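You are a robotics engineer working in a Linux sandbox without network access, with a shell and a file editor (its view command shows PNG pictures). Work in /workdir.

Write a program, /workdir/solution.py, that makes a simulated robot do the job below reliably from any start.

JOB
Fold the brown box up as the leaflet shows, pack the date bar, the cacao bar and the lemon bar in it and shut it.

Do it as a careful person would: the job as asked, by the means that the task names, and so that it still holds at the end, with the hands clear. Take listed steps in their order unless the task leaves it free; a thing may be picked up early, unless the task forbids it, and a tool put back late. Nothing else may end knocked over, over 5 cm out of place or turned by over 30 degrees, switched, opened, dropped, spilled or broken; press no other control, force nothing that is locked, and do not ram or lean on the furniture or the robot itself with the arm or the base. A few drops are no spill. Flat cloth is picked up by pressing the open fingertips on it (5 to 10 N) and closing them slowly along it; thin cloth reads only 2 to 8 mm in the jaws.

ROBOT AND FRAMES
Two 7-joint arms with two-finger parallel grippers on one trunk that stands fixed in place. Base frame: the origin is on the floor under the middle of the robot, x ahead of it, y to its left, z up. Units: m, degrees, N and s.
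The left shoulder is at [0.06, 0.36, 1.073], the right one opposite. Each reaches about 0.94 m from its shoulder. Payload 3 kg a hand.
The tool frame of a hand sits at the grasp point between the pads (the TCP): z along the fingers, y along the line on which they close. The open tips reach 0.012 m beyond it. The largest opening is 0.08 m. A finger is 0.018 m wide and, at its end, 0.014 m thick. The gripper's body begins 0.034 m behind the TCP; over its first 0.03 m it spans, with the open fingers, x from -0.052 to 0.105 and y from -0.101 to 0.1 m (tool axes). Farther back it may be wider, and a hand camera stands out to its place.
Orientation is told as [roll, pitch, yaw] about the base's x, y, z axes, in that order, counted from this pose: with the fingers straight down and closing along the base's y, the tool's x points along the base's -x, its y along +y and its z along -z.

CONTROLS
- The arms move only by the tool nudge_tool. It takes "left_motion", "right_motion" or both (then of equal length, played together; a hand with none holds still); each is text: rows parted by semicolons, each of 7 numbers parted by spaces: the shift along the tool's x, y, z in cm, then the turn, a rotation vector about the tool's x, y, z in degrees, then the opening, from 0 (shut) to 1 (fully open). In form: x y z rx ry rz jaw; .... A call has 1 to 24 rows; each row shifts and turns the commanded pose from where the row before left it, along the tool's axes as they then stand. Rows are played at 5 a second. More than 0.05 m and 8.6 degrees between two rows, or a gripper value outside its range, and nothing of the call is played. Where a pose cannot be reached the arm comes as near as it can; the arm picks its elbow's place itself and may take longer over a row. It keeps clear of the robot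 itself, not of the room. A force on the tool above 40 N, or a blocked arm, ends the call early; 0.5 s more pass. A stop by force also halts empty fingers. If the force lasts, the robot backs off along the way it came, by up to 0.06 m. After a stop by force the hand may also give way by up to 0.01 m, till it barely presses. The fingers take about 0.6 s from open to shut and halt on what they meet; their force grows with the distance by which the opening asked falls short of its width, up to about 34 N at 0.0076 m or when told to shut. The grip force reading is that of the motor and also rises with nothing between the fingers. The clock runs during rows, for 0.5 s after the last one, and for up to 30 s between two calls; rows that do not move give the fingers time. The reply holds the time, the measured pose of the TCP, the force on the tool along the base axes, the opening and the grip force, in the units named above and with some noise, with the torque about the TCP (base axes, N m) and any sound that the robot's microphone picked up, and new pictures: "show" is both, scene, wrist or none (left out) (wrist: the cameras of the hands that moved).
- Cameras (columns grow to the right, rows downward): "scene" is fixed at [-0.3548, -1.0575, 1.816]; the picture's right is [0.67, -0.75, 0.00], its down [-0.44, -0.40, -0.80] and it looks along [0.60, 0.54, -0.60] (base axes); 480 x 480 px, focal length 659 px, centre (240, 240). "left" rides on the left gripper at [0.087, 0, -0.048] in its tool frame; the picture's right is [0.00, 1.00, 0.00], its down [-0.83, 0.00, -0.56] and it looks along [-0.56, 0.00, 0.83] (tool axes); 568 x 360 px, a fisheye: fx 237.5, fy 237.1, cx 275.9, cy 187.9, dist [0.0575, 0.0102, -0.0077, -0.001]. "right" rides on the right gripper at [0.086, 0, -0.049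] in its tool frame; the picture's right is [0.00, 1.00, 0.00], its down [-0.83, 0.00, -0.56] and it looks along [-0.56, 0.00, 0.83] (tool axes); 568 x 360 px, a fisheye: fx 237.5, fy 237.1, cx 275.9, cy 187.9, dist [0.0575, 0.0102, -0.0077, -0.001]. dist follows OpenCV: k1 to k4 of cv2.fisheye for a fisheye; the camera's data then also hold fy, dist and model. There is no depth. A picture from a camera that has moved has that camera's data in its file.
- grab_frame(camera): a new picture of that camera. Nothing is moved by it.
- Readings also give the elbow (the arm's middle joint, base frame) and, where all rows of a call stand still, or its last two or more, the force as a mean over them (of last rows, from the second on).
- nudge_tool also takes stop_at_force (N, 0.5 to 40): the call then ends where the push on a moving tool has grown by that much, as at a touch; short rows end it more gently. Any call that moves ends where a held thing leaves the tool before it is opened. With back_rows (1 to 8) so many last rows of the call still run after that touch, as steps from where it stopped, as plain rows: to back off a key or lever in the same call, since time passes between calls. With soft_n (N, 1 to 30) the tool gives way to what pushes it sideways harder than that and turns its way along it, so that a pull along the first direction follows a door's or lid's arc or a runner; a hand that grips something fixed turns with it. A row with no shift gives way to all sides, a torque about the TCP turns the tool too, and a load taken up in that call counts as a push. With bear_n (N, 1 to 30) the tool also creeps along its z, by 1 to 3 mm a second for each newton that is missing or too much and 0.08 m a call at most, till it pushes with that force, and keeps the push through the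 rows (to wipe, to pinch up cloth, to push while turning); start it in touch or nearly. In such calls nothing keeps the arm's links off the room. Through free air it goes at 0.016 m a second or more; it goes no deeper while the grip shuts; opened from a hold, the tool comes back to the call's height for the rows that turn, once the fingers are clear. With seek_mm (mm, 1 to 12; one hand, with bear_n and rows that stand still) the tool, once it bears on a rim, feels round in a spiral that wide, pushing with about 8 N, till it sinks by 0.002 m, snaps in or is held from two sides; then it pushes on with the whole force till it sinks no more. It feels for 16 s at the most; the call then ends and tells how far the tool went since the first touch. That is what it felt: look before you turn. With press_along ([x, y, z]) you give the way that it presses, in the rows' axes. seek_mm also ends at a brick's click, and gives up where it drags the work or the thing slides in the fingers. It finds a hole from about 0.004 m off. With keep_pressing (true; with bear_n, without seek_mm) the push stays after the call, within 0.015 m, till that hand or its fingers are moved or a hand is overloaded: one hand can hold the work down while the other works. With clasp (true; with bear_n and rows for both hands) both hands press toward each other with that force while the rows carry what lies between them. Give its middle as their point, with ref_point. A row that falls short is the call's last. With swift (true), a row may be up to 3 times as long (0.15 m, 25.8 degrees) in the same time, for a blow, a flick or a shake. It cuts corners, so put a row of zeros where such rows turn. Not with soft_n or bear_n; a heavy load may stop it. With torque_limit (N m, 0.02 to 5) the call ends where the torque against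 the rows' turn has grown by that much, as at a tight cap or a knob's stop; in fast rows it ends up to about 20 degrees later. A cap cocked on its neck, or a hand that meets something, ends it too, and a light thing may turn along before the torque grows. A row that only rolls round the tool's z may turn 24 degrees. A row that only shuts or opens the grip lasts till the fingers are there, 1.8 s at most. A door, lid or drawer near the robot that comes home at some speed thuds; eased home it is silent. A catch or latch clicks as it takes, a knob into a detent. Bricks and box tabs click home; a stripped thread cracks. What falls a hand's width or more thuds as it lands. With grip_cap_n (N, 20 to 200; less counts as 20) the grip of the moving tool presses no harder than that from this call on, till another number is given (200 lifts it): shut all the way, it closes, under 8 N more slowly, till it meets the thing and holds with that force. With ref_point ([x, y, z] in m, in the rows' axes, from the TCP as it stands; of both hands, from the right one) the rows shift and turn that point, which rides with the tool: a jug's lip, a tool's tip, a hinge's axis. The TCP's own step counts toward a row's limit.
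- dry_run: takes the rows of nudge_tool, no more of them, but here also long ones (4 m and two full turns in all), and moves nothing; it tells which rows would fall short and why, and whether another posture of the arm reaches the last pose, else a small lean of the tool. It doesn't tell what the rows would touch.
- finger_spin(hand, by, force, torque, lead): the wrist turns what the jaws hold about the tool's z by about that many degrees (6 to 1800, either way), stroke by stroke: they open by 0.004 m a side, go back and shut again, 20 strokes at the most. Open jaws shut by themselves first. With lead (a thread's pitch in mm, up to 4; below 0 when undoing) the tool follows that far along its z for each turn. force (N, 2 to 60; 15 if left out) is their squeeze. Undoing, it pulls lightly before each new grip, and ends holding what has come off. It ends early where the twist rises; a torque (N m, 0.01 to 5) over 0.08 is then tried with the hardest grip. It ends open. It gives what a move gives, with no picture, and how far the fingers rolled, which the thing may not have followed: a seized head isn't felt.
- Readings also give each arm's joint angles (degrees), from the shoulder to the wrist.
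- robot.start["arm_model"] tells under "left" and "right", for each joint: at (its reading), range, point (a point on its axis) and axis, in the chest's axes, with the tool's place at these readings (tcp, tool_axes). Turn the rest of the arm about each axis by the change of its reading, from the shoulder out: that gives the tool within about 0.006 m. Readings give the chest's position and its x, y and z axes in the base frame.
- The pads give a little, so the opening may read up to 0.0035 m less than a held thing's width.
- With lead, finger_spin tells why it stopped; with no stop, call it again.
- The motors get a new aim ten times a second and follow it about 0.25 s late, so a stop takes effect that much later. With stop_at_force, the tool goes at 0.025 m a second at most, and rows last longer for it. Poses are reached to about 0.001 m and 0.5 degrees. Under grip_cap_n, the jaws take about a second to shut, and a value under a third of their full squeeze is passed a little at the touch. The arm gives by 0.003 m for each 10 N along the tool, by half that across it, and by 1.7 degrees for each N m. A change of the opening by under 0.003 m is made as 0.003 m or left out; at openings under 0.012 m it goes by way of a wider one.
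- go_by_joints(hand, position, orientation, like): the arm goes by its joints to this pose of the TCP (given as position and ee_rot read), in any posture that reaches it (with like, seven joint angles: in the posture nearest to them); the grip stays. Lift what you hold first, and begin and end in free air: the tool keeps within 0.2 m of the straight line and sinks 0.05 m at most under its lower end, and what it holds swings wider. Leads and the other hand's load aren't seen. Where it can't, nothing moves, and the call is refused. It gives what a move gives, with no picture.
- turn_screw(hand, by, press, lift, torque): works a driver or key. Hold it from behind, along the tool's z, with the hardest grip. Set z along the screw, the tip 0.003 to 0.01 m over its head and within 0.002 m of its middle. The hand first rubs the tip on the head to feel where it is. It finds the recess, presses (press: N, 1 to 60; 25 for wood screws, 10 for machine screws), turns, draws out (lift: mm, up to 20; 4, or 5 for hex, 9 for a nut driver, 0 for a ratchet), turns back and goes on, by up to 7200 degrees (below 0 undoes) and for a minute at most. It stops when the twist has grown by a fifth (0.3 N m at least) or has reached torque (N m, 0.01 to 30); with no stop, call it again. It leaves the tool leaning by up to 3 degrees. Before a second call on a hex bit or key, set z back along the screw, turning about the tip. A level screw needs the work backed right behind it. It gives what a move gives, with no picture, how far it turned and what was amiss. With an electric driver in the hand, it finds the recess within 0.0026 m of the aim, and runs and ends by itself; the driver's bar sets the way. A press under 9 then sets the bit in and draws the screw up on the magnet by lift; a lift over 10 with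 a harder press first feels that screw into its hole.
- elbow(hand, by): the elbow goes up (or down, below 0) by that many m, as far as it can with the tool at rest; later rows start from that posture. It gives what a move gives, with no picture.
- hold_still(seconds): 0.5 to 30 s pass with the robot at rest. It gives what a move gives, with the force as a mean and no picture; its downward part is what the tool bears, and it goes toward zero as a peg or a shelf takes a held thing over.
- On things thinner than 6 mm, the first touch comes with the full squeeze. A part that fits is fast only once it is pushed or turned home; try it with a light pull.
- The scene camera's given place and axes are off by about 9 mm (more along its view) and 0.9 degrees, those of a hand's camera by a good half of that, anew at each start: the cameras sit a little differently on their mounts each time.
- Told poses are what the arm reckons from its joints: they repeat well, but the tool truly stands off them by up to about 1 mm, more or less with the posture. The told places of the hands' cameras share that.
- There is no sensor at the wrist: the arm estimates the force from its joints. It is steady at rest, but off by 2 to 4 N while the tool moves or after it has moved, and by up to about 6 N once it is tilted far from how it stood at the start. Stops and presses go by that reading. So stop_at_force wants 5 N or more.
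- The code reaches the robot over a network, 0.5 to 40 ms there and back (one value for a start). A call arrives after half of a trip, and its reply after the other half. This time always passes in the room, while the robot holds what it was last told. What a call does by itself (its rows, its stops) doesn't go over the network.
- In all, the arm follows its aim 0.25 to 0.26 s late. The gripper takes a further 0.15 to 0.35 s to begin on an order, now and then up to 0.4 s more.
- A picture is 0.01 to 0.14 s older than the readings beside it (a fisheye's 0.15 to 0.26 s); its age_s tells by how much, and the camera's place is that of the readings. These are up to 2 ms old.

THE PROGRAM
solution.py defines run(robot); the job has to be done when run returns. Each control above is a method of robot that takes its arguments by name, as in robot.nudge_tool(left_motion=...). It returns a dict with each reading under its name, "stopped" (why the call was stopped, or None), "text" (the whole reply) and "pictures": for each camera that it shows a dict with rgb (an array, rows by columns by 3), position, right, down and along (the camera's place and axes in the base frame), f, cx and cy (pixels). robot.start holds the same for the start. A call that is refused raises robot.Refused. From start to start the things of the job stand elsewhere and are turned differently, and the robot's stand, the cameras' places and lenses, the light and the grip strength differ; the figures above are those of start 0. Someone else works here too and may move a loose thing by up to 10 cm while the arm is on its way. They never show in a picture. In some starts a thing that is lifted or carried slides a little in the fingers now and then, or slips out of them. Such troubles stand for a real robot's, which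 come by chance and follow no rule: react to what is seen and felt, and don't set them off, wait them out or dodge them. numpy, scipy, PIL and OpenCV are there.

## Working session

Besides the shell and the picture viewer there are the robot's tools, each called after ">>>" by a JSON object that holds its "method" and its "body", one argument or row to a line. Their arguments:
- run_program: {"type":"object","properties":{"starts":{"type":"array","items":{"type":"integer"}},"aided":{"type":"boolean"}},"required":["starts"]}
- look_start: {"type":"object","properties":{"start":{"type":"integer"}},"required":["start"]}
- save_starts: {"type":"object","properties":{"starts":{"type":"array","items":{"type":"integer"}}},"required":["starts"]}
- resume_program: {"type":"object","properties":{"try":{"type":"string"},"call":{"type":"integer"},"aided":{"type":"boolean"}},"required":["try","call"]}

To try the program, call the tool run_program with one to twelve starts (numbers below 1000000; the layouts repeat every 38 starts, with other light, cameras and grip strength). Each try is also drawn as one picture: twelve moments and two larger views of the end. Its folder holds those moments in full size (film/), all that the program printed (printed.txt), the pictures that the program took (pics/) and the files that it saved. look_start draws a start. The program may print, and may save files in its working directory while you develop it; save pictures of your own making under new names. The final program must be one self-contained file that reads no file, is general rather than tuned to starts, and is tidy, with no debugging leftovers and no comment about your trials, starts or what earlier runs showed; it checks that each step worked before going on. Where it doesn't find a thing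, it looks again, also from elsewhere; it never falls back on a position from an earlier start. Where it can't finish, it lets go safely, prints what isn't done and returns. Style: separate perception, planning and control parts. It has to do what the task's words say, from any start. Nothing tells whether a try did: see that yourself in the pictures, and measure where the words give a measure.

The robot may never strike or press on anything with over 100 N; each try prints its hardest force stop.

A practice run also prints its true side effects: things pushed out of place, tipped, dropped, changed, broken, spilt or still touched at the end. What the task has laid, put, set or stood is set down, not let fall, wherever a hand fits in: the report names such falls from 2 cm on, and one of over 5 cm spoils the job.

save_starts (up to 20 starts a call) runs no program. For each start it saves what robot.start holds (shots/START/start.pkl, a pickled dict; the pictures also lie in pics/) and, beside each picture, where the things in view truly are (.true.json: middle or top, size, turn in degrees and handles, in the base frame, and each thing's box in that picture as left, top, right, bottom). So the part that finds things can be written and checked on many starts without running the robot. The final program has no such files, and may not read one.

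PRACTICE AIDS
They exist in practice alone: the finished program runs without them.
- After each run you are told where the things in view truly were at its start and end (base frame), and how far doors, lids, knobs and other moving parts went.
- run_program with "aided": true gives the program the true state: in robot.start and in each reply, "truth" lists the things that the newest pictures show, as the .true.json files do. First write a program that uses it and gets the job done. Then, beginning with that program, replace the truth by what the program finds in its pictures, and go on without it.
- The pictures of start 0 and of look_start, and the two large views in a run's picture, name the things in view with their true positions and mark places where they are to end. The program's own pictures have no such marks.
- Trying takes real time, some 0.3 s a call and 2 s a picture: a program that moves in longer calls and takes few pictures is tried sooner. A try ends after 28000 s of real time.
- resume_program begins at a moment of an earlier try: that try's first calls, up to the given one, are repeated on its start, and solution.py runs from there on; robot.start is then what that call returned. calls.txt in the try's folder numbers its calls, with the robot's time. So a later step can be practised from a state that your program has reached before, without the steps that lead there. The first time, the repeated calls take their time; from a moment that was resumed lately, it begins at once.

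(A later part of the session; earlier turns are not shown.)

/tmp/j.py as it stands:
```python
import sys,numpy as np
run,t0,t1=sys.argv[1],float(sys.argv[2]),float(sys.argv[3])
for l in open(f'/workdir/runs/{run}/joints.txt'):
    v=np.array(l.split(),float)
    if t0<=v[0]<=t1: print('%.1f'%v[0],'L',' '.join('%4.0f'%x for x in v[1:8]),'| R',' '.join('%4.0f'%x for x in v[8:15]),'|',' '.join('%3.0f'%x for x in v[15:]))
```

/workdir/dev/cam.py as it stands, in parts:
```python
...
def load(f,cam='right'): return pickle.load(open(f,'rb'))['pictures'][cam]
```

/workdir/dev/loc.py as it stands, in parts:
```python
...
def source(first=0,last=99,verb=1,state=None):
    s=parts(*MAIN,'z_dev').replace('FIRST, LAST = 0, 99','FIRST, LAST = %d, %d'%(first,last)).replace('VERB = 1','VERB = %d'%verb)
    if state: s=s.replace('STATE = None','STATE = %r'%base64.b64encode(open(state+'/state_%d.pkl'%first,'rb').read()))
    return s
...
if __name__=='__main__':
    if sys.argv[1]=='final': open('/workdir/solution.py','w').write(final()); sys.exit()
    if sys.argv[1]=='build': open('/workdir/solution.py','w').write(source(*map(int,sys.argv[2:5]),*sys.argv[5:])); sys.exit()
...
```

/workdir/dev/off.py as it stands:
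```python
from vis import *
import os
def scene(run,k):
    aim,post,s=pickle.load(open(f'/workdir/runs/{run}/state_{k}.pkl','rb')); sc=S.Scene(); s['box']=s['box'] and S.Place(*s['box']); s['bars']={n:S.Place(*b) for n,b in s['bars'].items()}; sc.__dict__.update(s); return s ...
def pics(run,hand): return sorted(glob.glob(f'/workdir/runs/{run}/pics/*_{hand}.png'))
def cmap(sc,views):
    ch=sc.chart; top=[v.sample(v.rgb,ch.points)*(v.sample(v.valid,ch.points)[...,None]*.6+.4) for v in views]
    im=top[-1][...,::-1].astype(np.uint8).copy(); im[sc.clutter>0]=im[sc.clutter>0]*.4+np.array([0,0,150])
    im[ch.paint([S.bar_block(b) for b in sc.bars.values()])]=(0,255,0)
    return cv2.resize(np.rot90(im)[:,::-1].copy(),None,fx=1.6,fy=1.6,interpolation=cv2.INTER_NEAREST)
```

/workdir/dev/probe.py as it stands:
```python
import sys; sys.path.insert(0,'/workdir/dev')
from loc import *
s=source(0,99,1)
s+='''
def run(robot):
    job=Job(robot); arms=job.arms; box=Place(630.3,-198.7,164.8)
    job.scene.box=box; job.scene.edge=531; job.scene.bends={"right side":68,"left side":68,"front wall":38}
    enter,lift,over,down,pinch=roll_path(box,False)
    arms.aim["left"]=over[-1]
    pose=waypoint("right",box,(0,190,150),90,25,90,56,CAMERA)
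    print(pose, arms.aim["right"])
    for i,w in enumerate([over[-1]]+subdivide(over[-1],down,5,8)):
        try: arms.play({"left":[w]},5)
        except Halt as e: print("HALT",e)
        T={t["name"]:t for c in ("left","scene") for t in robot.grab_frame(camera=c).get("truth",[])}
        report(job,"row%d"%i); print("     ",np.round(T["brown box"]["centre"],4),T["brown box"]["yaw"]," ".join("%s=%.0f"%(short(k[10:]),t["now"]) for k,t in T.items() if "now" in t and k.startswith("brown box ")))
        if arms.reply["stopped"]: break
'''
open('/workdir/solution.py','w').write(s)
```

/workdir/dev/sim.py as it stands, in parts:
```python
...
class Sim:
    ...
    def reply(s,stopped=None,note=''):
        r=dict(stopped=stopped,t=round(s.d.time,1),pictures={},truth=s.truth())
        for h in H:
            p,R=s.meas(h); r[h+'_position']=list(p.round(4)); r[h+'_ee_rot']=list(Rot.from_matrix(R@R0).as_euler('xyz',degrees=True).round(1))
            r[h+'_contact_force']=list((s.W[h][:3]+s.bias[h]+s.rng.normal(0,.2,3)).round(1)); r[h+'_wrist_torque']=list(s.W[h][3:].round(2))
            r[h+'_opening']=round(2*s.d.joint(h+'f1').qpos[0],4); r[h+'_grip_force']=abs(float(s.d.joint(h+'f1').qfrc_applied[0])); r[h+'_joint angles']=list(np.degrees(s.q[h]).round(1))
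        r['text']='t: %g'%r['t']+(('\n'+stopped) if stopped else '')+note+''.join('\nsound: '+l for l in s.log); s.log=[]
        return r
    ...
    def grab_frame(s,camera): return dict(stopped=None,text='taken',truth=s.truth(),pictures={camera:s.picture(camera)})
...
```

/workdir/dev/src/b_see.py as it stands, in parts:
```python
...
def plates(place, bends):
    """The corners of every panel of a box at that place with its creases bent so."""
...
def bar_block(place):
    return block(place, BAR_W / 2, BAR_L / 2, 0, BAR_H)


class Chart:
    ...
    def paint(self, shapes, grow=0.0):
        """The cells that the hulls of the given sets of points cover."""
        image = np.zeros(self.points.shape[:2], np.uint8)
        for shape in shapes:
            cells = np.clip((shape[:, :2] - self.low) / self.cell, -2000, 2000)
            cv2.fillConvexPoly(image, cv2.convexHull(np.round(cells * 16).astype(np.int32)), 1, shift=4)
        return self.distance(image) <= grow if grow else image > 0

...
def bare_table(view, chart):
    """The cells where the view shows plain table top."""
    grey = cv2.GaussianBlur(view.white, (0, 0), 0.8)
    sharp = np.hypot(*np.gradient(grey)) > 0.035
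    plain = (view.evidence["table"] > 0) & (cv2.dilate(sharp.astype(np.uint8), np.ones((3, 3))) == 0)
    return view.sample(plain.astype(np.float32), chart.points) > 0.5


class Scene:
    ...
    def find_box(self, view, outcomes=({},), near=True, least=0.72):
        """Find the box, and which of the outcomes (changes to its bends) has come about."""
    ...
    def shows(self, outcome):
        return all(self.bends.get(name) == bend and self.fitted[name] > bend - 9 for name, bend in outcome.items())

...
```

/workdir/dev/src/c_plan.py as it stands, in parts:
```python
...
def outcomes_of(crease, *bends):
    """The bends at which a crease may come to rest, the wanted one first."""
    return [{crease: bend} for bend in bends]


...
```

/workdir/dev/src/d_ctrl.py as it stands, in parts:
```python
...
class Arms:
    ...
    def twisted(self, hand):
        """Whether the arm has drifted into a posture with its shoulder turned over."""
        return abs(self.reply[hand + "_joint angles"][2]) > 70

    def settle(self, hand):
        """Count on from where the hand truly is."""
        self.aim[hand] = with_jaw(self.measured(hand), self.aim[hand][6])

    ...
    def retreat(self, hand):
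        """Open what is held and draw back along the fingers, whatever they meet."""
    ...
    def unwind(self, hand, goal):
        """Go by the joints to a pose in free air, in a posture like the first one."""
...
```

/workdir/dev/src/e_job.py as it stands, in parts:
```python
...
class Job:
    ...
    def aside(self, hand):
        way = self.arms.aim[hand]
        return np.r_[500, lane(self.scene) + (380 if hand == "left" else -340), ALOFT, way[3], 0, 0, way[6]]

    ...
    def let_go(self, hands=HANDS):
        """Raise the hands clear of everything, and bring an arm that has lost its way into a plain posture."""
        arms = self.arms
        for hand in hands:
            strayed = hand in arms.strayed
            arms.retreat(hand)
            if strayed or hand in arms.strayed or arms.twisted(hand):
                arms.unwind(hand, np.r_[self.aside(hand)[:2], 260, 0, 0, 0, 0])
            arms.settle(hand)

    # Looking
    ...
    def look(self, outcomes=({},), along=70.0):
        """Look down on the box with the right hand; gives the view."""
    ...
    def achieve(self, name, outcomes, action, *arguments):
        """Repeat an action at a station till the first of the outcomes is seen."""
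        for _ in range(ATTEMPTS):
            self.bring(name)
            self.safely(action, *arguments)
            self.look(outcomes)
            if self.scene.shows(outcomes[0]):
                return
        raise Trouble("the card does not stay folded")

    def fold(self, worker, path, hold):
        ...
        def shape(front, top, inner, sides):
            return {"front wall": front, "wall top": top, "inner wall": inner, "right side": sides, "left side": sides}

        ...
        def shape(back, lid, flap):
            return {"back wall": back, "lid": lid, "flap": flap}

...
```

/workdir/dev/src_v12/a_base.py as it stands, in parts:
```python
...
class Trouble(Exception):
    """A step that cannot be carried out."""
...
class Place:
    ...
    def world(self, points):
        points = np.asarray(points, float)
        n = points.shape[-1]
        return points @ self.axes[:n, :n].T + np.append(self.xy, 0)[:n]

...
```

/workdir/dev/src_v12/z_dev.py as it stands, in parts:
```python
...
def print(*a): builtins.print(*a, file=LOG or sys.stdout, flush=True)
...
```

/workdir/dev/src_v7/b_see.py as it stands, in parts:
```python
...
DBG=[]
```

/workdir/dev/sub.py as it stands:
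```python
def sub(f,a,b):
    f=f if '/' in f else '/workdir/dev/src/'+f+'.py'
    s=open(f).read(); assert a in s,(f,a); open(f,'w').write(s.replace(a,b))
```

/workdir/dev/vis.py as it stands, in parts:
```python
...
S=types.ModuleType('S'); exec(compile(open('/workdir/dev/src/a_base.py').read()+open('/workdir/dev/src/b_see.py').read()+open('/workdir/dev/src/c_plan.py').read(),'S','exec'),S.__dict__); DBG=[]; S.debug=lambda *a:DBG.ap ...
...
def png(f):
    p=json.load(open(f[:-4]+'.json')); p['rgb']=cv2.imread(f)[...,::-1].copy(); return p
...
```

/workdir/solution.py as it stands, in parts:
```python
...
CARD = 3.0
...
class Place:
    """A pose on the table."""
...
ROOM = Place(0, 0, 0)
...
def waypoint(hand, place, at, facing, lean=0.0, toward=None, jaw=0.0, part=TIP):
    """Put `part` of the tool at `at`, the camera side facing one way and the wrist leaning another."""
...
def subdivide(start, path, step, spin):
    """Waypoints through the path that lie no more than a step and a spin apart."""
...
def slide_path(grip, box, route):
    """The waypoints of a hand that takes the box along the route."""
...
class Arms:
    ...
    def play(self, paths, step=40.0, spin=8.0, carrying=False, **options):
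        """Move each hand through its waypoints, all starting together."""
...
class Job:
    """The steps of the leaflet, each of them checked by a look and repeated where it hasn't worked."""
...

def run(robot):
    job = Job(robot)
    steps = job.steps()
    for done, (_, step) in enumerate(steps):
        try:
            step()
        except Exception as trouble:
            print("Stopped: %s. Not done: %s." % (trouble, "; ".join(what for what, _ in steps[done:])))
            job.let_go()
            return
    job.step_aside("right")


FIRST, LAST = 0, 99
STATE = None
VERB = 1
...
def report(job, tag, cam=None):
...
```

```bash
cd /workdir/dev; cp -r src src_v13; python3 - <<'E'
from sub import sub
sub('b_see','''        bright = self.rgb.max(axis=2) > 248
''','''        lit = self.rgb[..., 0] / (np.percentile(self.rgb[..., 0], 90) + 1)
        bright = self.rgb.max(axis=2) > 248
''')
sub('b_see','''            "card": [(0.045 - hue) / 0.02, (hue + 0.042) / 0.02, (yellow + 0.1) / 0.05, (0.5 - yellow) / 0.05],
''','''            "card": [(0.045 - hue) / 0.02, (hue + 0.042) / 0.02, (yellow + 0.1) / 0.05, (0.5 - yellow) / 0.05,
                     (lit - 0.13) / 0.03],
''')
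sub('b_see','''        """Mark all that none of the views shows to be bare table, a bar or the box."""
        chart = self.chart
        free = chart.points[..., 0] < self.edge + 12
        for view in views:
            known = [bar_block(bar) for bar in self.bars.values()] + plates(self.box, self.bends)
            free |= bare_table(view, chart) | chart.paint(map(view.cast, known), 10)
''','''        """Mark all that none of the views shows to be bare table, a bar, or the box with its shadow."""
        chart, bars = self.chart, [bar_block(bar) for bar in self.bars.values()]
        free = (chart.points[..., 0] < self.edge + 12) | chart.paint(plates(self.box, self.bends), 60)
        for view in views:
            free |= bare_table(view, chart) | chart.paint(map(view.cast, bars + plates(self.box, self.bends)), 10)
''')
sub('e_job','''    def achieve(self, name, outcomes, action, *arguments):
        """Repeat an action at a station till the first of the outcomes is seen."""''','''    def achieve(self, name, outcomes, action, *arguments, along=70.0):
        """Repeat an action at a station till the first of the outcomes is seen from that far along the box."""''')
sub('e_job','''            self.look(outcomes)
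''','''            self.look(outcomes, along)
''')
sub('e_job','''outcomes_of("flap", 61, 0), flap)''','''outcomes_of("flap", 64, 0), flap, along=210)''')
sub('e_job','''shape(80, 70, 61)]''','''shape(80, 70, 64)]''')
sub('e_job','''shape(back, lid, 61)''','''shape(back, lid, 64)''')
E
cat > /tmp/e3.py <<'E'
import sys; sys.path.insert(0,'/workdir/dev')
from off import *
for run in sorted(os.path.basename(r) for a in ('039','040','046') for r in glob.glob('/workdir/runs/%s_start*'%a)):
    if not os.path.exists(f'/workdir/runs/{run}/state_4.pkl'): continue
    sc=scene(run,4)
    P=pics(run,'right'); J=[json.load(open(p[:-4]+'.json')) for p in P]; pos=np.array([j['position'] for j in J])*1000
    g=sc.box.world((0,70))
    idx=[i for i in range(len(P)) if np.linalg.norm(pos[i][:2]-g)<20 and abs(J[i]['right'][0])>.9]
    v=sc.view('right',png(P[idx[-2]])); DBG.clear()
    sc.find_box(v,S.outcomes_of('left front ear',92,40,0)); print(run,[d[-1] for d in DBG], round(sc.fitted['left front ear']))
E
OMP_NUM_THREADS=1 python3 /tmp/e3.py; sed -i 's/Place(630.3,-198.7,164.8)/Place(630.0,-188.4,164.4)/' probe.py; python3 probe.py
```

```text
039_start106 [array([    0.,  -725., -1410.], dtype=float32), 'share 0.89'] 94
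039_start109 [array([    0.,  -751., -1392.], dtype=float32), 'share 0.90'] 94
039_start38 [array([    0.,  -764., -1484.], dtype=float32), 'share 0.90'] 95
039_start40 [array([    0.,  -679., -1310.], dtype=float32), 'share 0.91'] 92
039_start43 [array([    0.,  -676., -1414.], dtype=float32), 'share 0.93'] 91
039_start44 [array([    0.,  -760., -1413.], dtype=float32), 'share 0.91'] 93
039_start45 [array([    0.,  -742., -1455.], dtype=float32), 'share 0.91'] 94
039_start47 [array([    0.,  -636., -1383.], dtype=float32), 'share 0.91'] 93
039_start48 [array([    0.,  -752., -1430.], dtype=float32), 'share 0.88'] 93
039_start80 [array([    0.,  -675., -1361.], dtype=float32), 'share 0.90'] 92
039_start89 [array([    0.,  -693., -1418.], dtype=float32), 'share 0.88'] 92
039_start92 [array([    0.,  -731., -1423.], dtype=float32), 'share 0.91'] 95
040_start50 [array([    0.,  -665., -1345.], dtype=float32), 'share 0.89'] 93
040_start52 [array([    0.,  -713., -1348.], dtype=float32), 'share 0.91'] 93
040_start53 [array([    0.,  -777., -1386.], dtype=float32), 'share 0.92'] 93
040_start55 [array([    0.,  -657., -1354.], dtype=float32), 'share 0.87'] 93
040_start57 [array([    0.,  -765., -1434.], dtype=float32), 'share 0.91'] 93
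040_start58 [array([    0.,  -738., -1409.], dtype=float32), 'share 0.90'] 93
040_start59 [array([    0.,  -692., -1340.], dtype=float32), 'share 0.91'] 93
040_start60 [array([    0.,  -690., -1388.], dtype=float32), 'share 0.91'] 93
040_start61 [array([    0.,  -710., -1385.], dtype=float32), 'share 0.90'] 94
040_start62 [array([    0.,  -771., -1399.], dtype=float32), 'share 0.90'] 94
040_start89 [array([    0.,  -647., -1345.], dtype=float32), 'share 0.86'] 92
040_start92 [array([    0.,  -821., -1439.], dtype=float32), 'share 0.91'] 94
046_start122 [array([    0.,  -755., -1438.], dtype=float32), 'share 0.87'] 93
046_start123 [array([    0.,  -750., -1431.], dtype=float32), 'share 0.90'] 95
046_start124 [array([    0.,  -568., -1250.], dtype=float32), 'share 0.88'] 92
046_start125 [array([    0.,  -773., -1415.], dtype=float32), 'share 0.91'] 94
046_start126 [array([    0.,  -715., -1421.], dtype=float32), 'share 0.90'] 92
046_start127 [array([    0.,  -768., -1383.], dtype=float32), 'share 0.91'] 94
046_start128 [array([    0.,  -669., -1402.], dtype=float32), 'share 0.89'] 93
046_start129 [array([    0.,  -684., -1414.], dtype=float32), 'share 0.88'] 92
046_start130 [array([    0.,  -759., -1449.], dtype=float32), 'share 0.85'] 92
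046_start131 [array([    0.,  -738., -1366.], dtype=float32), 'share 0.91'] 93
046_start132 [array([    0.,  -664., -1387.], dtype=float32), 'share 0.93'] 93
046_start133 [array([    0.,  -658., -1375.], dtype=float32), 'share 0.91'] 93
```

>>> {"method": "resume_program", "body": {
  "try": "040_start50",
  "call": 180,
  "aided": true
}}

```text
start 50: the program ran to its end; ended at 360 s after 18 calls; force stops 1, the hardest at 41 N; side effects: bar box inner is still touched; picture: runs/049_start50/film.png
truly, at the start (base frame, m): brown box middle [0.712, -0.254, 0.741], turned 165.0 degrees; date bar middle [0.612, 0.065, 0.749], turned -126.0 degrees; brown box inside top [0.712, -0.255, 0.743], turned 165.0 degrees; cacao bar middle [0.824, 0.116, 0.749], turned 7.0 degrees; lemon bar middle [0.785, 0.004, 0.749], turned 67.0 degrees; pothos cutting middle [0.669, 0.235, 0.824], turned -20.0 degrees; pothos cutting middle [0.723, 0.235, 0.824], turned 20.0 degrees; glass tube middle [0.669, 0.325, 0.813], turned -90.0 degrees; pothos cutting middle [0.777, 0.235, 0.824], turned -5.0 degrees; glass tube middle [0.723, 0.325, 0.813], turned -90.0 degrees; cutting holder middle [0.75, 0.235, 0.777], turned -90.0 degrees; brown box right back ear middle [0.589, -0.316, 0.741], turned to 0.0 degrees (shut 90.0, open 0.0); glass tube middle [0.777, 0.325, 0.813], turned -90.0 degrees; pothos cutting middle [0.831, 0.235, 0.824], turned 10.0 degrees; brown box right lid wing middle [0.574, -0.407, 0.741], turned to 0.0 degrees (shut 90.0, open 0.0); brown box right side middle [0.613, -0.227, 0.741], turned to 0.0 degrees (shut 90.0, open 0.0)
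truly, at the end (base frame, m): brown box middle [0.632, -0.205, 0.741], turned 162.0 degrees; date bar middle [0.612, 0.065, 0.749], turned -126.0 degrees; brown box inside top [0.631, -0.207, 0.743], turned 162.0 degrees; cacao bar middle [0.824, 0.116, 0.749], turned 7.0 degrees; lemon bar middle [0.76, -0.071, 0.749], turned 80.0 degrees; brown box wall top middle [0.653, -0.139, 0.785], turned to 90.8 degrees (shut 90.0, open 0.0); brown box inner wall middle [0.646, -0.162, 0.783], turned to 6.5 degrees (shut 90.0, open 0.0); brown box front wall middle [0.654, -0.136, 0.763], turned to 87.9 degrees (shut 90.0, open 0.0); brown box left front ear middle [0.704, -0.159, 0.763], turned to 93.4 degrees (shut 90.0, open 0.0); brown box right front ear middle [0.599, -0.128, 0.763], turned to 100.1 degrees (shut 90.0, open 0.0); brown box left side middle [0.71, -0.23, 0.763], turned to 89.2 degrees (shut 90.0, open 0.0); brown box right side middle [0.554, -0.181, 0.763], turned to 89.8 degrees (shut 90.0, open 0.0); brown box left back ear middle [0.666, -0.287, 0.763], turned to 91.8 degrees (shut 90.0, open 0.0); brown box right back ear middle [0.557, -0.251, 0.763], turned to 93.9 degrees (shut 90.0, open 0.0); brown box back wall middle [0.604, -0.294, 0.741], turned to 0.0 degrees (shut 90.0, open 0.0); brown box lid flap middle [0.551, -0.458, 0.742], turned to 0.1 degrees (shut 90.0, open 0.0)
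truly, parts that move: brown box right back ear turns from 90 (shut) to 0 (open) degrees: 0 at the start, -4 to 172 on the way, 93.9 at the end; brown box right lid wing turns from 90 (shut) to 0 (open) degrees: 0 at the start, 0 to 0.2 on the way, 0.2 at the end; brown box right side turns from 90 (shut) to 0 (open) degrees: 0 at the start, 0 to 136.8 on the way, 89.8 at the end; brown box back wall turns from 90 (shut) to 0 (open) degrees: -0 at the start, -1.1 to 0.5 on the way, 0 at the end; brown box lid turns from 90 (shut) to 0 (open) degrees: 0 at the start, -0.4 to 0.1 on the way, -0.1 at the end; brown box front wall turns from 90 (shut) to 0 (open) degrees: -0 at the start, -0 to 92 on the way, 87.9 at the end; brown box right front ear turns from 90 (shut) to 0 (open) degrees: -0 at the start, -4 to 172 on the way, 100.1 at the end; brown box left side turns from 90 (shut) to 0 (open) degrees: 0 at the start, 0 to 137.3 on the way, 89.2 at the end
[ 605.56445368 -275.91829248  143.26501499   74.4          24.07906417
   -6.72299552   56.        ] [ 4.98800000e+02 -5.40100000e+02  1.96500000e+02  7.39003491e+01
 -2.47618094e-01 -1.36693516e-01  2.98000000e+01]
row0      t 355.6 | l e(1.1 -0.2 3.2) F(1.2 0.3 7.9) w31.6 g2 | r e(0.2 0.6 -0.6) F(-0.5 2.2 0.3) w29.8 g0
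      [ 0.629 -0.202  0.741] 163.0 wt=92 fw=84 iw=7 lfe=90 rfe=99 ls=89 rs=90 lbe=92 rbe=94 bw=0 f=0
row1      t 356.4 | l e(1.3 -0.8 7.3) F(-2.6 2.2 14.0) w31.9 g2 | r e(0.2 0.9 -0.4) F(-0.7 1.9 0.5) w29.8 g0
      [ 0.629 -0.202  0.741] 163.0 wt=96 fw=87 iw=8 lfe=92 rfe=101 ls=90 rs=92 lbe=92 rbe=94 bw=0 f=0
row2      t 357.2 | l e(1.5 -0.7 11.6) F(-5.0 4.8 19.6) w31.3 g1 | r e(-0.2 0.8 -0.2) F(-1.1 1.5 0.4) w29.8 g0
      [ 0.629 -0.203  0.741] 163.0 wt=96 fw=87 iw=8 lfe=92 rfe=101 ls=90 rs=92 lbe=92 rbe=94 bw=0 f=0
row3      t 358.0 | l e(2.0 -0.8 15.7) F(-7.6 5.9 30.0) w31.0 g0 | r e(-0.3 0.9 -0.1) F(-0.1 1.4 0.7) w29.8 g0
      [ 0.63  -0.203  0.741] 163.0 wt=96 fw=87 iw=9 lfe=92 rfe=101 ls=90 rs=92 lbe=92 rbe=94 bw=0 f=0
row4      t 358.8 | l e(3.0 -2.0 20.1) F(-3.6 5.0 32.7) w30.7 g0 | r e(-0.3 0.9 -0.1) F(0.3 1.7 0.6) w29.8 g0
      [ 0.631 -0.204  0.741] 163.0 wt=95 iw=10 fw=87 lfe=92 rfe=100 ls=90 rs=92 lbe=92 rbe=94 bw=0 f=0
  > stopped in row 1 (left hand): the force on the tool passed its limit at 41 N (the readings are from after the stop); the commanded pose is now the measured one
HALT stopped in row 1 (left hand): the force on the tool passed its limit at 41 N (the readings are from after the stop); the commanded pose is now the measured one
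row5      t 359.8 | l e(0.0 0.0 0.0) F(-1.0 -1.4 7.3) w31.0 g0 | r e(0.3 0.5 -0.6) F(-0.6 1.3 0.1) w29.8 g0
      [ 0.632 -0.205  0.741] 162.0 wt=91 iw=6 fw=88 lfe=93 rfe=100 ls=89 rs=90 lbe=92 rbe=94 bw=0 f=0
```

```bash
cd /workdir/dev; python3 - <<'E'
from sub import sub
sub('e_job','''        """Raise the hands clear of everything, and bring an arm that has lost its way into a plain posture."""
        arms = self.arms
        for hand in hands:
            strayed = hand in arms.strayed
            arms.retreat(hand)
            if strayed or hand in arms.strayed or arms.twisted(hand):
                arms.unwind(hand, np.r_[self.aside(hand)[:2], 260, 0, 0, 0, 0])
            arms.settle(hand)
''','''        """Raise the hands clear of everything, and bring the arms aside in a plain posture."""
        for hand in hands:
            self.arms.retreat(hand)
        for hand in hands:
            self.arms.unwind(hand, np.r_[self.aside(hand)[:2], 260, 0, 0, 0, 0])
            self.arms.settle(hand)
''')
sub('e_job','''            if self.scene.shows(outcomes[0]):
                return
        raise Trouble("the card does not stay folded")''','''            if self.scene.shows(outcomes[0]):
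                return
            self.let_go()
        raise Trouble("the card does not stay folded")''')
E
cd ../runs; for r in 040_* 046_*; do echo "$r"; awk '/^== 1/,/^== 2/' $r/log.txt | grep -E "^pressed|^dragged|stopped in" | grep -v HALT | sed 's/| l e.*| r/r/' | cut -c1-90 | head -4; done 2>&1 | head -120
```

```text
040_start50
pressed   t 48.5 r e(0.7 0.4 6.0) F(-1.5 -1.8 11.7) w80.0 g0
dragged   t 52.8 r e(3.8 0.0 6.1) F(4.4 -3.2 10.4) w80.0 g0
040_start52
pressed   t 50.2 r e(0.5 0.4 5.9) F(-4.3 -0.9 13.5) w80.1 g0
dragged   t 52.8 r e(3.2 0.6 5.7) F(5.9 -0.4 10.2) w80.1 g0
040_start53
pressed   t 48.4 r e(0.6 -0.3 6.3) F(-1.3 -0.3 9.2) w80.0 g0
dragged   t 53.3 r e(3.3 0.2 6.1) F(5.8 0.3 11.8) w80.0 g0
040_start55
pressed   t 47.2 r e(0.8 1.8 5.9) F(-1.2 0.5 9.8) w79.9 g0
dragged   t 50.7 r e(2.4 1.5 6.2) F(3.3 0.5 13.7) w79.9 g0
040_start57
pressed   t 49.8 r e(1.0 -0.3 6.2) F(-2.0 0.3 12.8) w80.0 g0
dragged   t 52.8 r e(3.8 -0.8 6.5) F(6.0 0.5 9.7) w80.0 g0
040_start58
pressed   t 48.3 r e(0.2 1.1 6.0) F(-2.6 0.0 11.2) w80.1 g0
dragged   t 52.9 r e(3.8 1.0 6.1) F(4.1 -0.3 11.4) w80.1 g0
040_start59
pressed   t 47.9 r e(1.9 1.8 6.2) F(-2.7 0.2 13.6) w79.9 g0
dragged   t 52.8 r e(4.8 1.8 6.2) F(6.5 0.8 11.8) w79.9 g0
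040_start60
pressed   t 46.4 r e(1.4 1.0 6.5) F(-2.2 0.0 11.0) w79.9 g0
dragged   t 50.6 r e(2.8 0.9 6.5) F(3.9 0.0 11.0) w79.9 g0
040_start61
pressed   t 45.4 r e(0.7 0.3 6.4) F(-4.3 -0.8 12.8) w79.9 g0
dragged   t 49.9 r e(4.3 -0.4 6.5) F(5.4 0.3 10.8) w80.1 g0
040_start62
pressed   t 47.6 r e(0.7 0.6 5.8) F(-4.3 -0.6 10.4) w80.0 g0
dragged   t 50.7 r e(4.0 0.4 5.9) F(4.1 -0.7 11.0) w80.0 g0
040_start89
pressed   t 46.4 r e(1.2 -0.3 6.2) F(-6.9 -0.8 9.1) w79.9 g0
dragged   t 52.6 r e(3.8 -1.2 6.2) F(3.4 0.7 12.3) w80.1 g0
040_start92
pressed   t 47.4 r e(1.1 -0.3 6.3) F(-5.9 -0.9 13.2) w79.9 g0
dragged   t 50.1 r e(3.4 -2.1 6.4) F(1.3 -1.9 11.6) w79.9 g0
046_start122
pressed   t 46.0 r e(0.7 0.3 6.4) F(-4.1 -2.0 10.8) w80.0 g0
dragged   t 52.6 r e(4.4 0.1 6.5) F(5.7 -1.8 11.4) w80.0 g0
046_start123
pressed   t 46.4 r e(-0.2 0.5 6.0) F(-2.8 -0.6 13.3) w79.8 g0
dragged   t 50.1 r e(2.4 -0.3 6.2) F(4.3 -0.4 11.7) w80.0 g0
046_start124
pressed   t 46.6 r e(0.6 0.1 6.2) F(-4.6 -0.2 11.7) w80.0 g0
dragged   t 51.1 r e(4.4 -0.0 6.3) F(6.2 1.4 12.3) w80.0 g0
046_start125
pressed   t 48.3 r e(0.8 0.5 5.5) F(-1.7 -0.4 12.0) w80.1 g0
dragged   t 55.0 r e(4.2 -0.5 5.9) F(3.5 -0.1 12.3) w80.1 g0
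pressed   t 63.7 r e(0.9 0.2 5.6) F(-2.7 0.7 12.3) w79.8 g0
dragged   t 65.8 r e(3.8 -0.0 5.8) F(4.3 -1.3 9.4) w80.1 g0
046_start126
pressed   t 47.4 r e(-0.5 -0.9 6.2) F(-3.2 -4.2 13.7) w80.1 g0
  > stopped in row 3 (right hand): the force on the tool passed its limit at 40 N (the rea
pressed   t 68.0 r e(1.3 0.6 6.3) F(-2.5 -2.4 13.0) w80.1 g0
dragged   t 72.8 r e(3.8 1.4 6.1) F(6.7 -4.5 15.9) w80.1 g0
046_start127
pressed   t 50.4 r e(1.6 0.1 6.3) F(-3.7 -0.8 12.6) w80.0 g0
dragged   t 56.7 r e(3.5 0.4 6.2) F(4.6 1.6 12.9) w80.0 g0
046_start128
pressed   t 48.2 r e(1.1 -0.5 6.4) F(-5.3 -0.9 12.8) w80.0 g0
dragged   t 50.7 r e(4.2 -0.1 6.5) F(5.6 -1.1 9.6) w80.0 g0
046_start129
pressed   t 51.5 r e(1.0 0.3 6.2) F(-4.5 -1.9 11.5) w80.0 g0
dragged   t 56.4 r e(3.4 0.6 6.1) F(4.0 -1.6 11.7) w80.0 g0
046_start130
pressed   t 45.8 r e(0.5 0.7 6.1) F(-6.1 -0.6 13.2) w80.0 g0
dragged   t 48.1 r e(2.7 -0.7 6.1) F(2.5 -2.7 9.5) w80.0 g0
046_start131
pressed   t 47.4 r e(0.4 0.1 6.4) F(-5.0 -0.9 12.6) w80.1 g0
dragged   t 50.9 r e(2.9 -1.1 6.1) F(5.3 -1.1 10.5) w80.1 g0
046_start132
pressed   t 49.4 r e(1.5 0.3 6.0) F(-0.9 1.2 10.3) w80.1 g0
dragged   t 53.3 r e(3.7 -0.8 6.1) F(4.3 -0.8 11.9) w80.1 g0
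046_start133
pressed   t 47.8 r e(1.4 0.9 6.2) F(-4.3 -3.0 13.1) w79.8 g0
dragged   t 50.7 r e(4.4 0.5 5.9) F(5.3 -1.6 8.1) w80.0 g0
```

```bash
cd /workdir/runs; awk '/^== 0/,/^== 2/' 046_start126/log.txt | cut -c1-200; python3 /tmp/j.py 046_start126 25 70 | cut -c1-140; head -40 046_start126/calls.txt | tr '\n' ';'
```

```text
== 0 finding the box and the bars t 0.0
    BARS d(613.0, 64.0, 53.0 deg)e(1.0 -1.0 -1) c(825.5, 116.0, 7.0 deg)e(1.5 0.0 0) l(786.5, 2.5, 67.0 deg)e(1.5 -1.5 0)
      . areas [0.] ; share 0.89 ; edge votes 289.0 ; CAL [0.88 0.9  0.91 0.96 0.95] [[-2.9, -0.8, 2.1, -0.5, -0.1, -0.2], [-3.3, 0.0, -11.1, -0.4, -0.0, -0.2]] (712.8, -254.0, 164.9 deg) 529.0 ; d 1.5
== 1 folding up the first side t 31.8
pressed   t 47.4 | l e(-0.5 0.0 0.9) F(0.7 -0.4 -0.5) w55.9 g0 | r e(-0.5 -0.9 6.2) F(-3.2 -4.2 13.7) w80.1 g0
  > stopped in row 3 (right hand): the force on the tool passed its limit at 40 N (the readings are from after the stop); the commanded pose is now the measured one
  > HALT stopped in row 3 (right hand): the force on the tool passed its limit at 40 N (the readings are from after the stop); the commanded pose is now the measured one
    LOOK t 61 (712.4, -253.7, 164.9 deg) err(0.4 -0.7 -0.1)
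      . GOAL side (604.7, -221.7, 164.9 deg) ; areas [0.] ; share 0.94
    LOOK t 63 (712.5, -254.3, 164.8 deg) err(0.5 -1.3 -0.2)
      . areas [0.] ; share 0.93
pressed   t 68.0 | l e(-0.3 0.7 0.7) F(-0.2 -0.5 -1.3) w55.9 g0 | r e(1.3 0.6 6.3) F(-2.5 -2.4 13.0) w80.1 g0
dragged   t 72.8 | l e(-0.1 0.6 0.6) F(-0.3 -1.4 -2.3) w55.9 g0 | r e(3.8 1.4 6.1) F(6.7 -4.5 15.9) w80.1 g0
    LOOK t 77 (601.7, -223.0, 166.5 deg) err(-0.3 -1.0 -0.5)
      . areas [0.] ; share 0.95
entered   t 88.9 | l e(0.7 -0.1 0.6) F(-0.8 -1.0 -1.8) w0.0 g25 | r e(0.2 0.2 9.4) F(-6.2 0.0 22.0) w0.0 g27
lifted    t 90.6 | l e(-0.1 1.2 -0.2) F(-4.1 -0.1 -3.6) w0.0 g26 | r e(2.7 -0.5 9.2) F(-1.4 -0.2 18.9) w0.0 g27
over      t 92.2 | l e(-1.8 0.2 1.8) F(-7.6 4.0 2.5) w0.0 g25 | r e(3.9 -1.1 9.4) F(2.1 -1.5 16.6) w0.0 g27
    LOOK t 105 (605.5, -223.7, 165.4 deg) err(-0.5 -1.7 0.4)
      . areas [    0. -3551. -2823.] ; share 0.94
== 2 folding up the second side t 104.7
25.8 L   24   26    7   90   -3   64   46 | R  -21    0   -2  141   -0   39 -102 |   1   1  -3   1  -2   1
28.0 L   14   21    8   97   -4   62   12 | R  -21    0   -1  141   -0   39 -102 |  -1  -1  -2   0  -2  -0
29.7 L   13   21    8   97   -3   62   12 | R  -21    0   -2  141   -0   39 -102 |  -0  -1  -2   0  -2  -0
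30.9 L   20   26    5   91  -10   52   29 | R  -21    0   -2  141   -0   39 -102 |   1  -2  -2   0  -2   0
31.8 L   20   25    5   91  -10   51   29 | R  -21    0   -2  141   -0   39 -102 |   1  -2  -2   0  -2   0
40.8 L   16    0    6  141    0   38   22 | R  -21    0   -2  141   -0   39 -102 |  -1  -0  -0   1  -2  -1
41.8 L   16    0    7  141    0   39   22 | R  -21    0   -2  141   -0   39 -102 |  -1  -2  -2   0  -2  -1
44.5 L   16   -0    6  141    0   39   22 | R   10   40   -2   98    2   43    8 |   0  -1  -0   0  -2  -0
45.8 L   16   -0    6  141    0   39   22 | R   10   46   -1   97    2   36    8 |   1  -0  -0   1  -2   1
47.4 L   16   -0    6  141    0   39   22 | R   10   48   -1   96    2   36    8 |   1  -0  -0  -3  -4  14
48.4 L   16   -0    6  141    0   39   22 | R   10   48   -2   96    2   35    8 |   1  -0  -1   2  -3   1
50.0 L   16   -0    6  141    0   39   22 | R   10   48   -2   96    2   35    8 |   1  -0  -1   2  -3   0
50.7 L   16   -0    6  141    0   39   22 | R   10   48   -2   96    2   35    8 |   0  -0  -1   2  -3   0
51.8 L   16   -6    7  138    1   48   21 | R   10   48   -2   96    2   35    8 |  -0  -1  -3   2  -2   1
53.3 L   16   -6    7  138    1   48   21 | R   10   48   -2   96    2   35    8 |   0  -1  -2   2  -2   1
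54.6 L   16   -6    7  138    1   48   21 | R   10   39   -2   99    1   41    8 |   0  -1  -3   2  -2  -0
57.0 L   16   -6    7  138    1   48   21 | R   10   25   -2   96    1   58    8 |  -0  -0  -2   0  -2  -1
57.9 L   16    0    7  141    0   39   22 | R   10   25   -2   96    1   58    8 |   0  -0  -0   1  -2   1
58.8 L   16   -0    7  141   -0   39   22 | R   10   25   -2   96    1   58    8 |   0  -0  -1   1  -1   1
60.2 L   16   -0    7  141   -0   39   22 | R    6   26   -3   97    8   78   15 |  -1  -0  -1   1  -1   2
61.1 L   16   -0    7  141   -0   39   22 | R    6   27   -3   97    8   78   15 |  -0  -0  -0   0  -1   2
62.5 L   16   -0    7  141   -0   39   22 | R    3   34   -4   84    8   83   12 |  -0  -0  -1  -0  -0   0
63.4 L   16   -0    7  141   -0   39   22 | R    4   34   -4   84    8   83   12 |  -0  -0  -0   0  -1   0
65.2 L   16   -0    7  141   -0   39   22 | R   10   39   -2   98    2   42    7 |  -1  -0  -1   2  -2   1
66.5 L   16   -0    7  141   -0   39   22 | R   10   46   -2   96    2   37    7 |  -0  -1  -1   2  -2  -0
68.0 L   16   -0    7  141   -0   39   22 | R   10   48   -2   96    2   36    7 |  -0  -0  -1  -2  -2  13
1 1.8 s nudge_tool;2 2.7 s nudge_tool;3 5.0 s nudge_tool;4 5.9 s nudge_tool;5 5.9 s grab_frame;6 8.1 s nudge_tool;7 9.0 s nudge_tool;8 9.0 s grab_frame;9 12.0 s nudge_tool;10 12.9 s nudge_tool;11 12.9 s grab_frame;12 14.9 s nudge_tool;13 15.8 s nudge_tool;14 17.9 s nudge_tool;15 18.8 s nudge_tool;16 18.9 s grab_frame;17 21.0 s nudge_tool;18 21.9 s nudge_tool;19 22.0 s grab_frame;20 24.9 s nudge_tool;21 25.8 s nudge_tool;22 25.8 s grab_frame;23 28.0 s nudge_tool;24 29.7 s nudge_tool;25 29.7 s grab_frame;26 30.9 s nudge_tool;27 31.8 s nudge_tool;28 31.9 s grab_frame;29 40.8 s nudge_tool;30 41.8 s nudge_tool;31 44.5 s nudge_tool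;32 45.8 s nudge_tool;33 47.4 s nudge_tool;34 48.4 s nudge_tool;35 50.0 s nudge_tool;36 50.7 s nudge_tool;37 51.8 s nudge_tool;38 53.3 s nudge_tool;39 54.6 s nudge_tool;40 57.0 s nudge_tool;
```

```bash
cd /workdir/dev; cat > probe.py <<'E'
import sys; sys.path.insert(0,'/workdir/dev')
from loc import *
s=source(0,99,1)
s+='''
def run(robot):
    job=Job(robot); arms=job.arms; box=Place(712.8, -254.0, 164.9); goal=Place(604.7, -221.7, 164.9)
    slip = (goal.xy - box.xy) / 5
    press = waypoint("right", ROOM, (*box.xy - slip / 2, CARD - 6), 180, jaw=80)
    arms.aim["right"]=press
    end = Place(*goal.xy + slip, goal.yaw)
    path = slide_path(press, box, [Place(box.xy[0], min(box.xy[1], end.xy[1]), box.yaw), end])
    for i,w in enumerate(subdivide(press,path,4,8)[:9]):
        try: arms.play({"right":[w]},8)
        except Halt as e: print("HALT",e)
        T={t["name"]:t for c in ("right",) for t in robot.grab_frame(camera=c).get("truth",[])}
        report(job,"row%d"%i); print("     ",np.round(T["brown box"]["centre"],4),T["brown box"]["yaw"],arms.reply["right_ee_rot"],arms.reply["right_wrist_torque"])
        if arms.reply["stopped"]: break
'''
open('/workdir/solution.py','w').write(s)
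E
python3 probe.py
```

```text
(no output)
```

>>> {"method": "resume_program", "body": {
  "try": "046_start126",
  "call": 33,
  "aided": true
}}

```text
start 126: the program ran to its end; ended at 49 s after 4 calls; force stops 1, the hardest at 40 N; side effects: bar box is still touched; picture: runs/050_start126/film.png
truly, at the start (base frame, m): brown box middle [0.712, -0.254, 0.741], turned 165.0 degrees; date bar middle [0.612, 0.065, 0.749], turned -126.0 degrees; brown box inside top [0.712, -0.255, 0.743], turned 165.0 degrees; cacao bar middle [0.824, 0.116, 0.749], turned 7.0 degrees; lemon bar middle [0.785, 0.004, 0.749], turned 67.0 degrees; pothos cutting middle [0.669, 0.235, 0.824], turned -20.0 degrees; pothos cutting middle [0.723, 0.235, 0.824], turned 20.0 degrees; pothos cutting middle [0.777, 0.235, 0.824], turned -5.0 degrees; glass tube middle [0.669, 0.325, 0.813], turned -90.0 degrees; cutting holder middle [0.75, 0.235, 0.777], turned -90.0 degrees; glass tube middle [0.723, 0.325, 0.813], turned -90.0 degrees; pothos cutting middle [0.831, 0.235, 0.824], turned 10.0 degrees; glass tube middle [0.777, 0.325, 0.813], turned -90.0 degrees; brown box right side middle [0.613, -0.227, 0.741], turned to 0.0 degrees (shut 90.0, open 0.0); tube holder middle [0.75, 0.325, 0.755], turned -90.0 degrees; glass tube middle [0.831, 0.325, 0.813], turned -90.0 degrees
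truly, at the end (base frame, m): brown box middle [0.712, -0.253, 0.741], turned 165.0 degrees; date bar middle [0.612, 0.065, 0.749], turned -126.0 degrees; brown box inside top [0.711, -0.255, 0.743], turned 165.0 degrees; cacao bar middle [0.824, 0.116, 0.749], turned 7.0 degrees; lemon bar middle [0.785, 0.004, 0.749], turned 67.0 degrees; brown box left side middle [0.811, -0.28, 0.742], turned to 0.0 degrees (shut 90.0, open 0.0); brown box back wall middle [0.687, -0.343, 0.742], turned to 0.0 degrees (shut 90.0, open 0.0); brown box front wall middle [0.736, -0.163, 0.742], turned to 0.0 degrees (shut 90.0, open 0.0); brown box right side middle [0.612, -0.226, 0.742], turned to 0.0 degrees (shut 90.0, open 0.0); brown box wall top middle [0.743, -0.139, 0.742], turned to -0.0 degrees (shut 90.0, open 0.0); brown box left back ear middle [0.787, -0.37, 0.742], turned to 0.0 degrees (shut 90.0, open 0.0); brown box left front ear middle [0.836, -0.188, 0.742], turned to 0.0 degrees (shut 90.0, open 0.0); brown box inner wall middle [0.749, -0.116, 0.742], turned to -0.0 degrees (shut 90.0, open 0.0); brown box right back ear middle [0.588, -0.316, 0.742], turned to 0.0 degrees (shut 90.0, open 0.0); brown box right front ear middle [0.637, -0.134, 0.742], turned to 0.0 degrees (shut 90.0, open 0.0); brown box lid middle [0.664, -0.428, 0.742], turned to -0.0 degrees (shut 90.0, open 0.0)
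truly, parts that move: brown box right side turns from 90 (shut) to 0 (open) degrees: 0 at the start, 0 to 0 on the way, 0 at the end; brown box right back ear turns from 90 (shut) to 0 (open) degrees: 0 at the start, 0 to 0 on the way, 0 at the end; brown box right front ear turns from 90 (shut) to 0 (open) degrees: -0 at the start, -0 to -0 on the way, 0 at the end; brown box back wall turns from 90 (shut) to 0 (open) degrees: -0 at the start, -0 to -0 on the way, 0 at the end; brown box front wall turns from 90 (shut) to 0 (open) degrees: -0 at the start, -0 to -0 on the way, 0 at the end; brown box left side turns from 90 (shut) to 0 (open) degrees: 0 at the start, 0 to 0 on the way, 0 at the end; brown box wall top turns from 90 (shut) to 0 (open) degrees: -0 at the start, -0 to -0 on the way, -0 at the end; brown box left back ear turns from 90 (shut) to 0 (open) degrees: 0 at the start, 0 to 0 on the way, 0 at the end
row0      t 48.1 | l e(0.0 0.0 0.0) F(0.8 -0.5 -0.5) w55.9 g0 | r e(-0.2 -0.8 6.2) F(-3.3 -4.1 13.8) w80.1 g0
      [ 0.712 -0.254  0.741] 165.0 [0.0, -0.4, 0.2] [0.09, 0.13, 0.2]
  > stopped in row 1 (right hand): the force on the tool passed its limit at 40 N (the readings are from after the stop); the commanded pose is now the measured one
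HALT stopped in row 1 (right hand): the force on the tool passed its limit at 40 N (the readings are from after the stop); the commanded pose is now the measured one
row1      t 49.1 | l e(0.3 0.0 -0.2) F(0.7 -0.4 -0.5) w55.9 g0 | r e(0.0 0.0 0.0) F(1.8 -1.3 -0.4) w80.1 g0
      [ 0.712 -0.253  0.741] 165.0 [-0.1, -0.5, 0.2] [0.0, 0.14, 0.09]
```

```bash
cd /workdir/dev; sed -i 's/subdivide(press,path,4,8)\[:9\]/subdivide(press,path,1,8)[1:13]/' probe.py; python3 probe.py
```

```text
(no output)
```

>>> {"method": "resume_program", "body": {
  "try": "046_start126",
  "call": 33,
  "aided": true
}}

```text
start 126: the program ran to its end; ended at 51 s after 10 calls; force stops 1, the hardest at 40 N; side effects: bar box is still touched; picture: runs/051_start126/film.png
truly, at the start (base frame, m): brown box middle [0.712, -0.254, 0.741], turned 165.0 degrees; date bar middle [0.612, 0.065, 0.749], turned -126.0 degrees; brown box inside top [0.712, -0.255, 0.743], turned 165.0 degrees; cacao bar middle [0.824, 0.116, 0.749], turned 7.0 degrees; lemon bar middle [0.785, 0.004, 0.749], turned 67.0 degrees; pothos cutting middle [0.669, 0.235, 0.824], turned -20.0 degrees; pothos cutting middle [0.723, 0.235, 0.824], turned 20.0 degrees; pothos cutting middle [0.777, 0.235, 0.824], turned -5.0 degrees; glass tube middle [0.669, 0.325, 0.813], turned -90.0 degrees; cutting holder middle [0.75, 0.235, 0.777], turned -90.0 degrees; glass tube middle [0.723, 0.325, 0.813], turned -90.0 degrees; pothos cutting middle [0.831, 0.235, 0.824], turned 10.0 degrees; glass tube middle [0.777, 0.325, 0.813], turned -90.0 degrees; brown box right side middle [0.613, -0.227, 0.741], turned to 0.0 degrees (shut 90.0, open 0.0); tube holder middle [0.75, 0.325, 0.755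], turned -90.0 degrees; glass tube middle [0.831, 0.325, 0.813], turned -90.0 degrees
truly, at the end (base frame, m): brown box middle [0.711, -0.253, 0.742], turned 165.0 degrees; date bar middle [0.612, 0.065, 0.749], turned -126.0 degrees; brown box inside top [0.711, -0.255, 0.743], turned 165.0 degrees; cacao bar middle [0.824, 0.116, 0.749], turned 7.0 degrees; lemon bar middle [0.785, 0.004, 0.749], turned 67.0 degrees; brown box left side middle [0.811, -0.28, 0.742], turned to 0.0 degrees (shut 90.0, open 0.0); brown box back wall middle [0.687, -0.343, 0.741], turned to -0.0 degrees (shut 90.0, open 0.0); brown box front wall middle [0.735, -0.163, 0.742], turned to 0.0 degrees (shut 90.0, open 0.0); brown box right side middle [0.611, -0.226, 0.742], turned to 0.0 degrees (shut 90.0, open 0.0); brown box wall top middle [0.742, -0.139, 0.742], turned to -0.0 degrees (shut 90.0, open 0.0); brown box left back ear middle [0.786, -0.37, 0.742], turned to 0.0 degrees (shut 90.0, open 0.0); brown box left front ear middle [0.835, -0.188, 0.742], turned to 0.0 degrees (shut 90.0, open 0.0); brown box inner wall middle [0.748, -0.116, 0.742], turned to -0.0 degrees (shut 90.0, open 0.0); brown box right back ear middle [0.587, -0.316, 0.742], turned to 0.0 degrees (shut 90.0, open 0.0); brown box right front ear middle [0.637, -0.134, 0.742], turned to 0.0 degrees (shut 90.0, open 0.0); brown box lid middle [0.664, -0.428, 0.742], turned to 0.0 degrees (shut 90.0, open 0.0)
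truly, parts that move: brown box right side turns from 90 (shut) to 0 (open) degrees: 0 at the start, 0 to 0 on the way, 0 at the end; brown box left side turns from 90 (shut) to 0 (open) degrees: 0 at the start, 0 to 0 on the way, 0 at the end; brown box back wall turns from 90 (shut) to 0 (open) degrees: 0 at the start, 0 to 0 on the way, -0 at the end; brown box front wall turns from 90 (shut) to 0 (open) degrees: 0 at the start, 0 to 0 on the way, 0 at the end; brown box wall top turns from 90 (shut) to 0 (open) degrees: -0 at the start, -0 to -0 on the way, -0 at the end; brown box left back ear turns from 90 (shut) to 0 (open) degrees: 0 at the start, 0 to 0 on the way, 0 at the end; brown box left front ear turns from 90 (shut) to 0 (open) degrees: -0 at the start, -0 to -0 on the way, 0 at the end; brown box inner wall turns from 90 (shut) to 0 (open) degrees: -0 at the start, -0 to -0 on the way, -0 at the end
row0      t 48.1 | l e(0.0 0.0 0.0) F(0.8 -0.5 -0.5) w55.9 g0 | r e(0.7 -1.0 6.2) F(-3.3 -4.1 13.8) w80.1 g0
      [ 0.712 -0.254  0.741] 165.0 [0.0, -0.4, 0.2] [0.09, 0.13, 0.2]
row1      t 48.9 | l e(0.1 0.0 -0.1) F(0.7 -0.2 -0.4) w55.9 g0 | r e(1.6 -1.3 6.2) F(2.4 -5.1 11.9) w80.1 g0
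      [ 0.712 -0.254  0.741] 165.0 [0.0, -0.6, 0.2] [0.1, 0.08, 0.21]
row2      t 49.6 | l e(0.1 0.0 -0.1) F(0.8 -0.5 -0.6) w55.9 g0 | r e(2.5 -1.6 6.2) F(1.9 -5.3 12.6) w80.1 g0
      [ 0.712 -0.254  0.741] 165.0 [0.0, -0.6, 0.2] [0.09, 0.1, 0.22]
row3      t 50.4 | l e(0.1 0.0 -0.1) F(0.9 -0.5 -0.5) w55.9 g0 | r e(2.7 -1.5 6.3) F(4.3 -3.7 11.7) w80.1 g0
      [ 0.712 -0.253  0.741] 165.0 [0.0, -0.7, 0.2] [0.13, 0.09, 0.17]
  > stopped in row 1 (right hand): the force on the tool passed its limit at 40 N (the readings are from after the stop); the commanded pose is now the measured one
HALT stopped in row 1 (right hand): the force on the tool passed its limit at 40 N (the readings are from after the stop); the commanded pose is now the measured one
row4      t 51.2 | l e(0.3 0.0 -0.2) F(1.1 -0.2 -0.6) w55.9 g0 | r e(0.0 0.0 0.0) F(1.2 -2.1 0.0) w80.1 g0
      [ 0.711 -0.253  0.742] 165.0 [0.0, -0.5, 0.2] [0.18, 0.06, 0.14]
```

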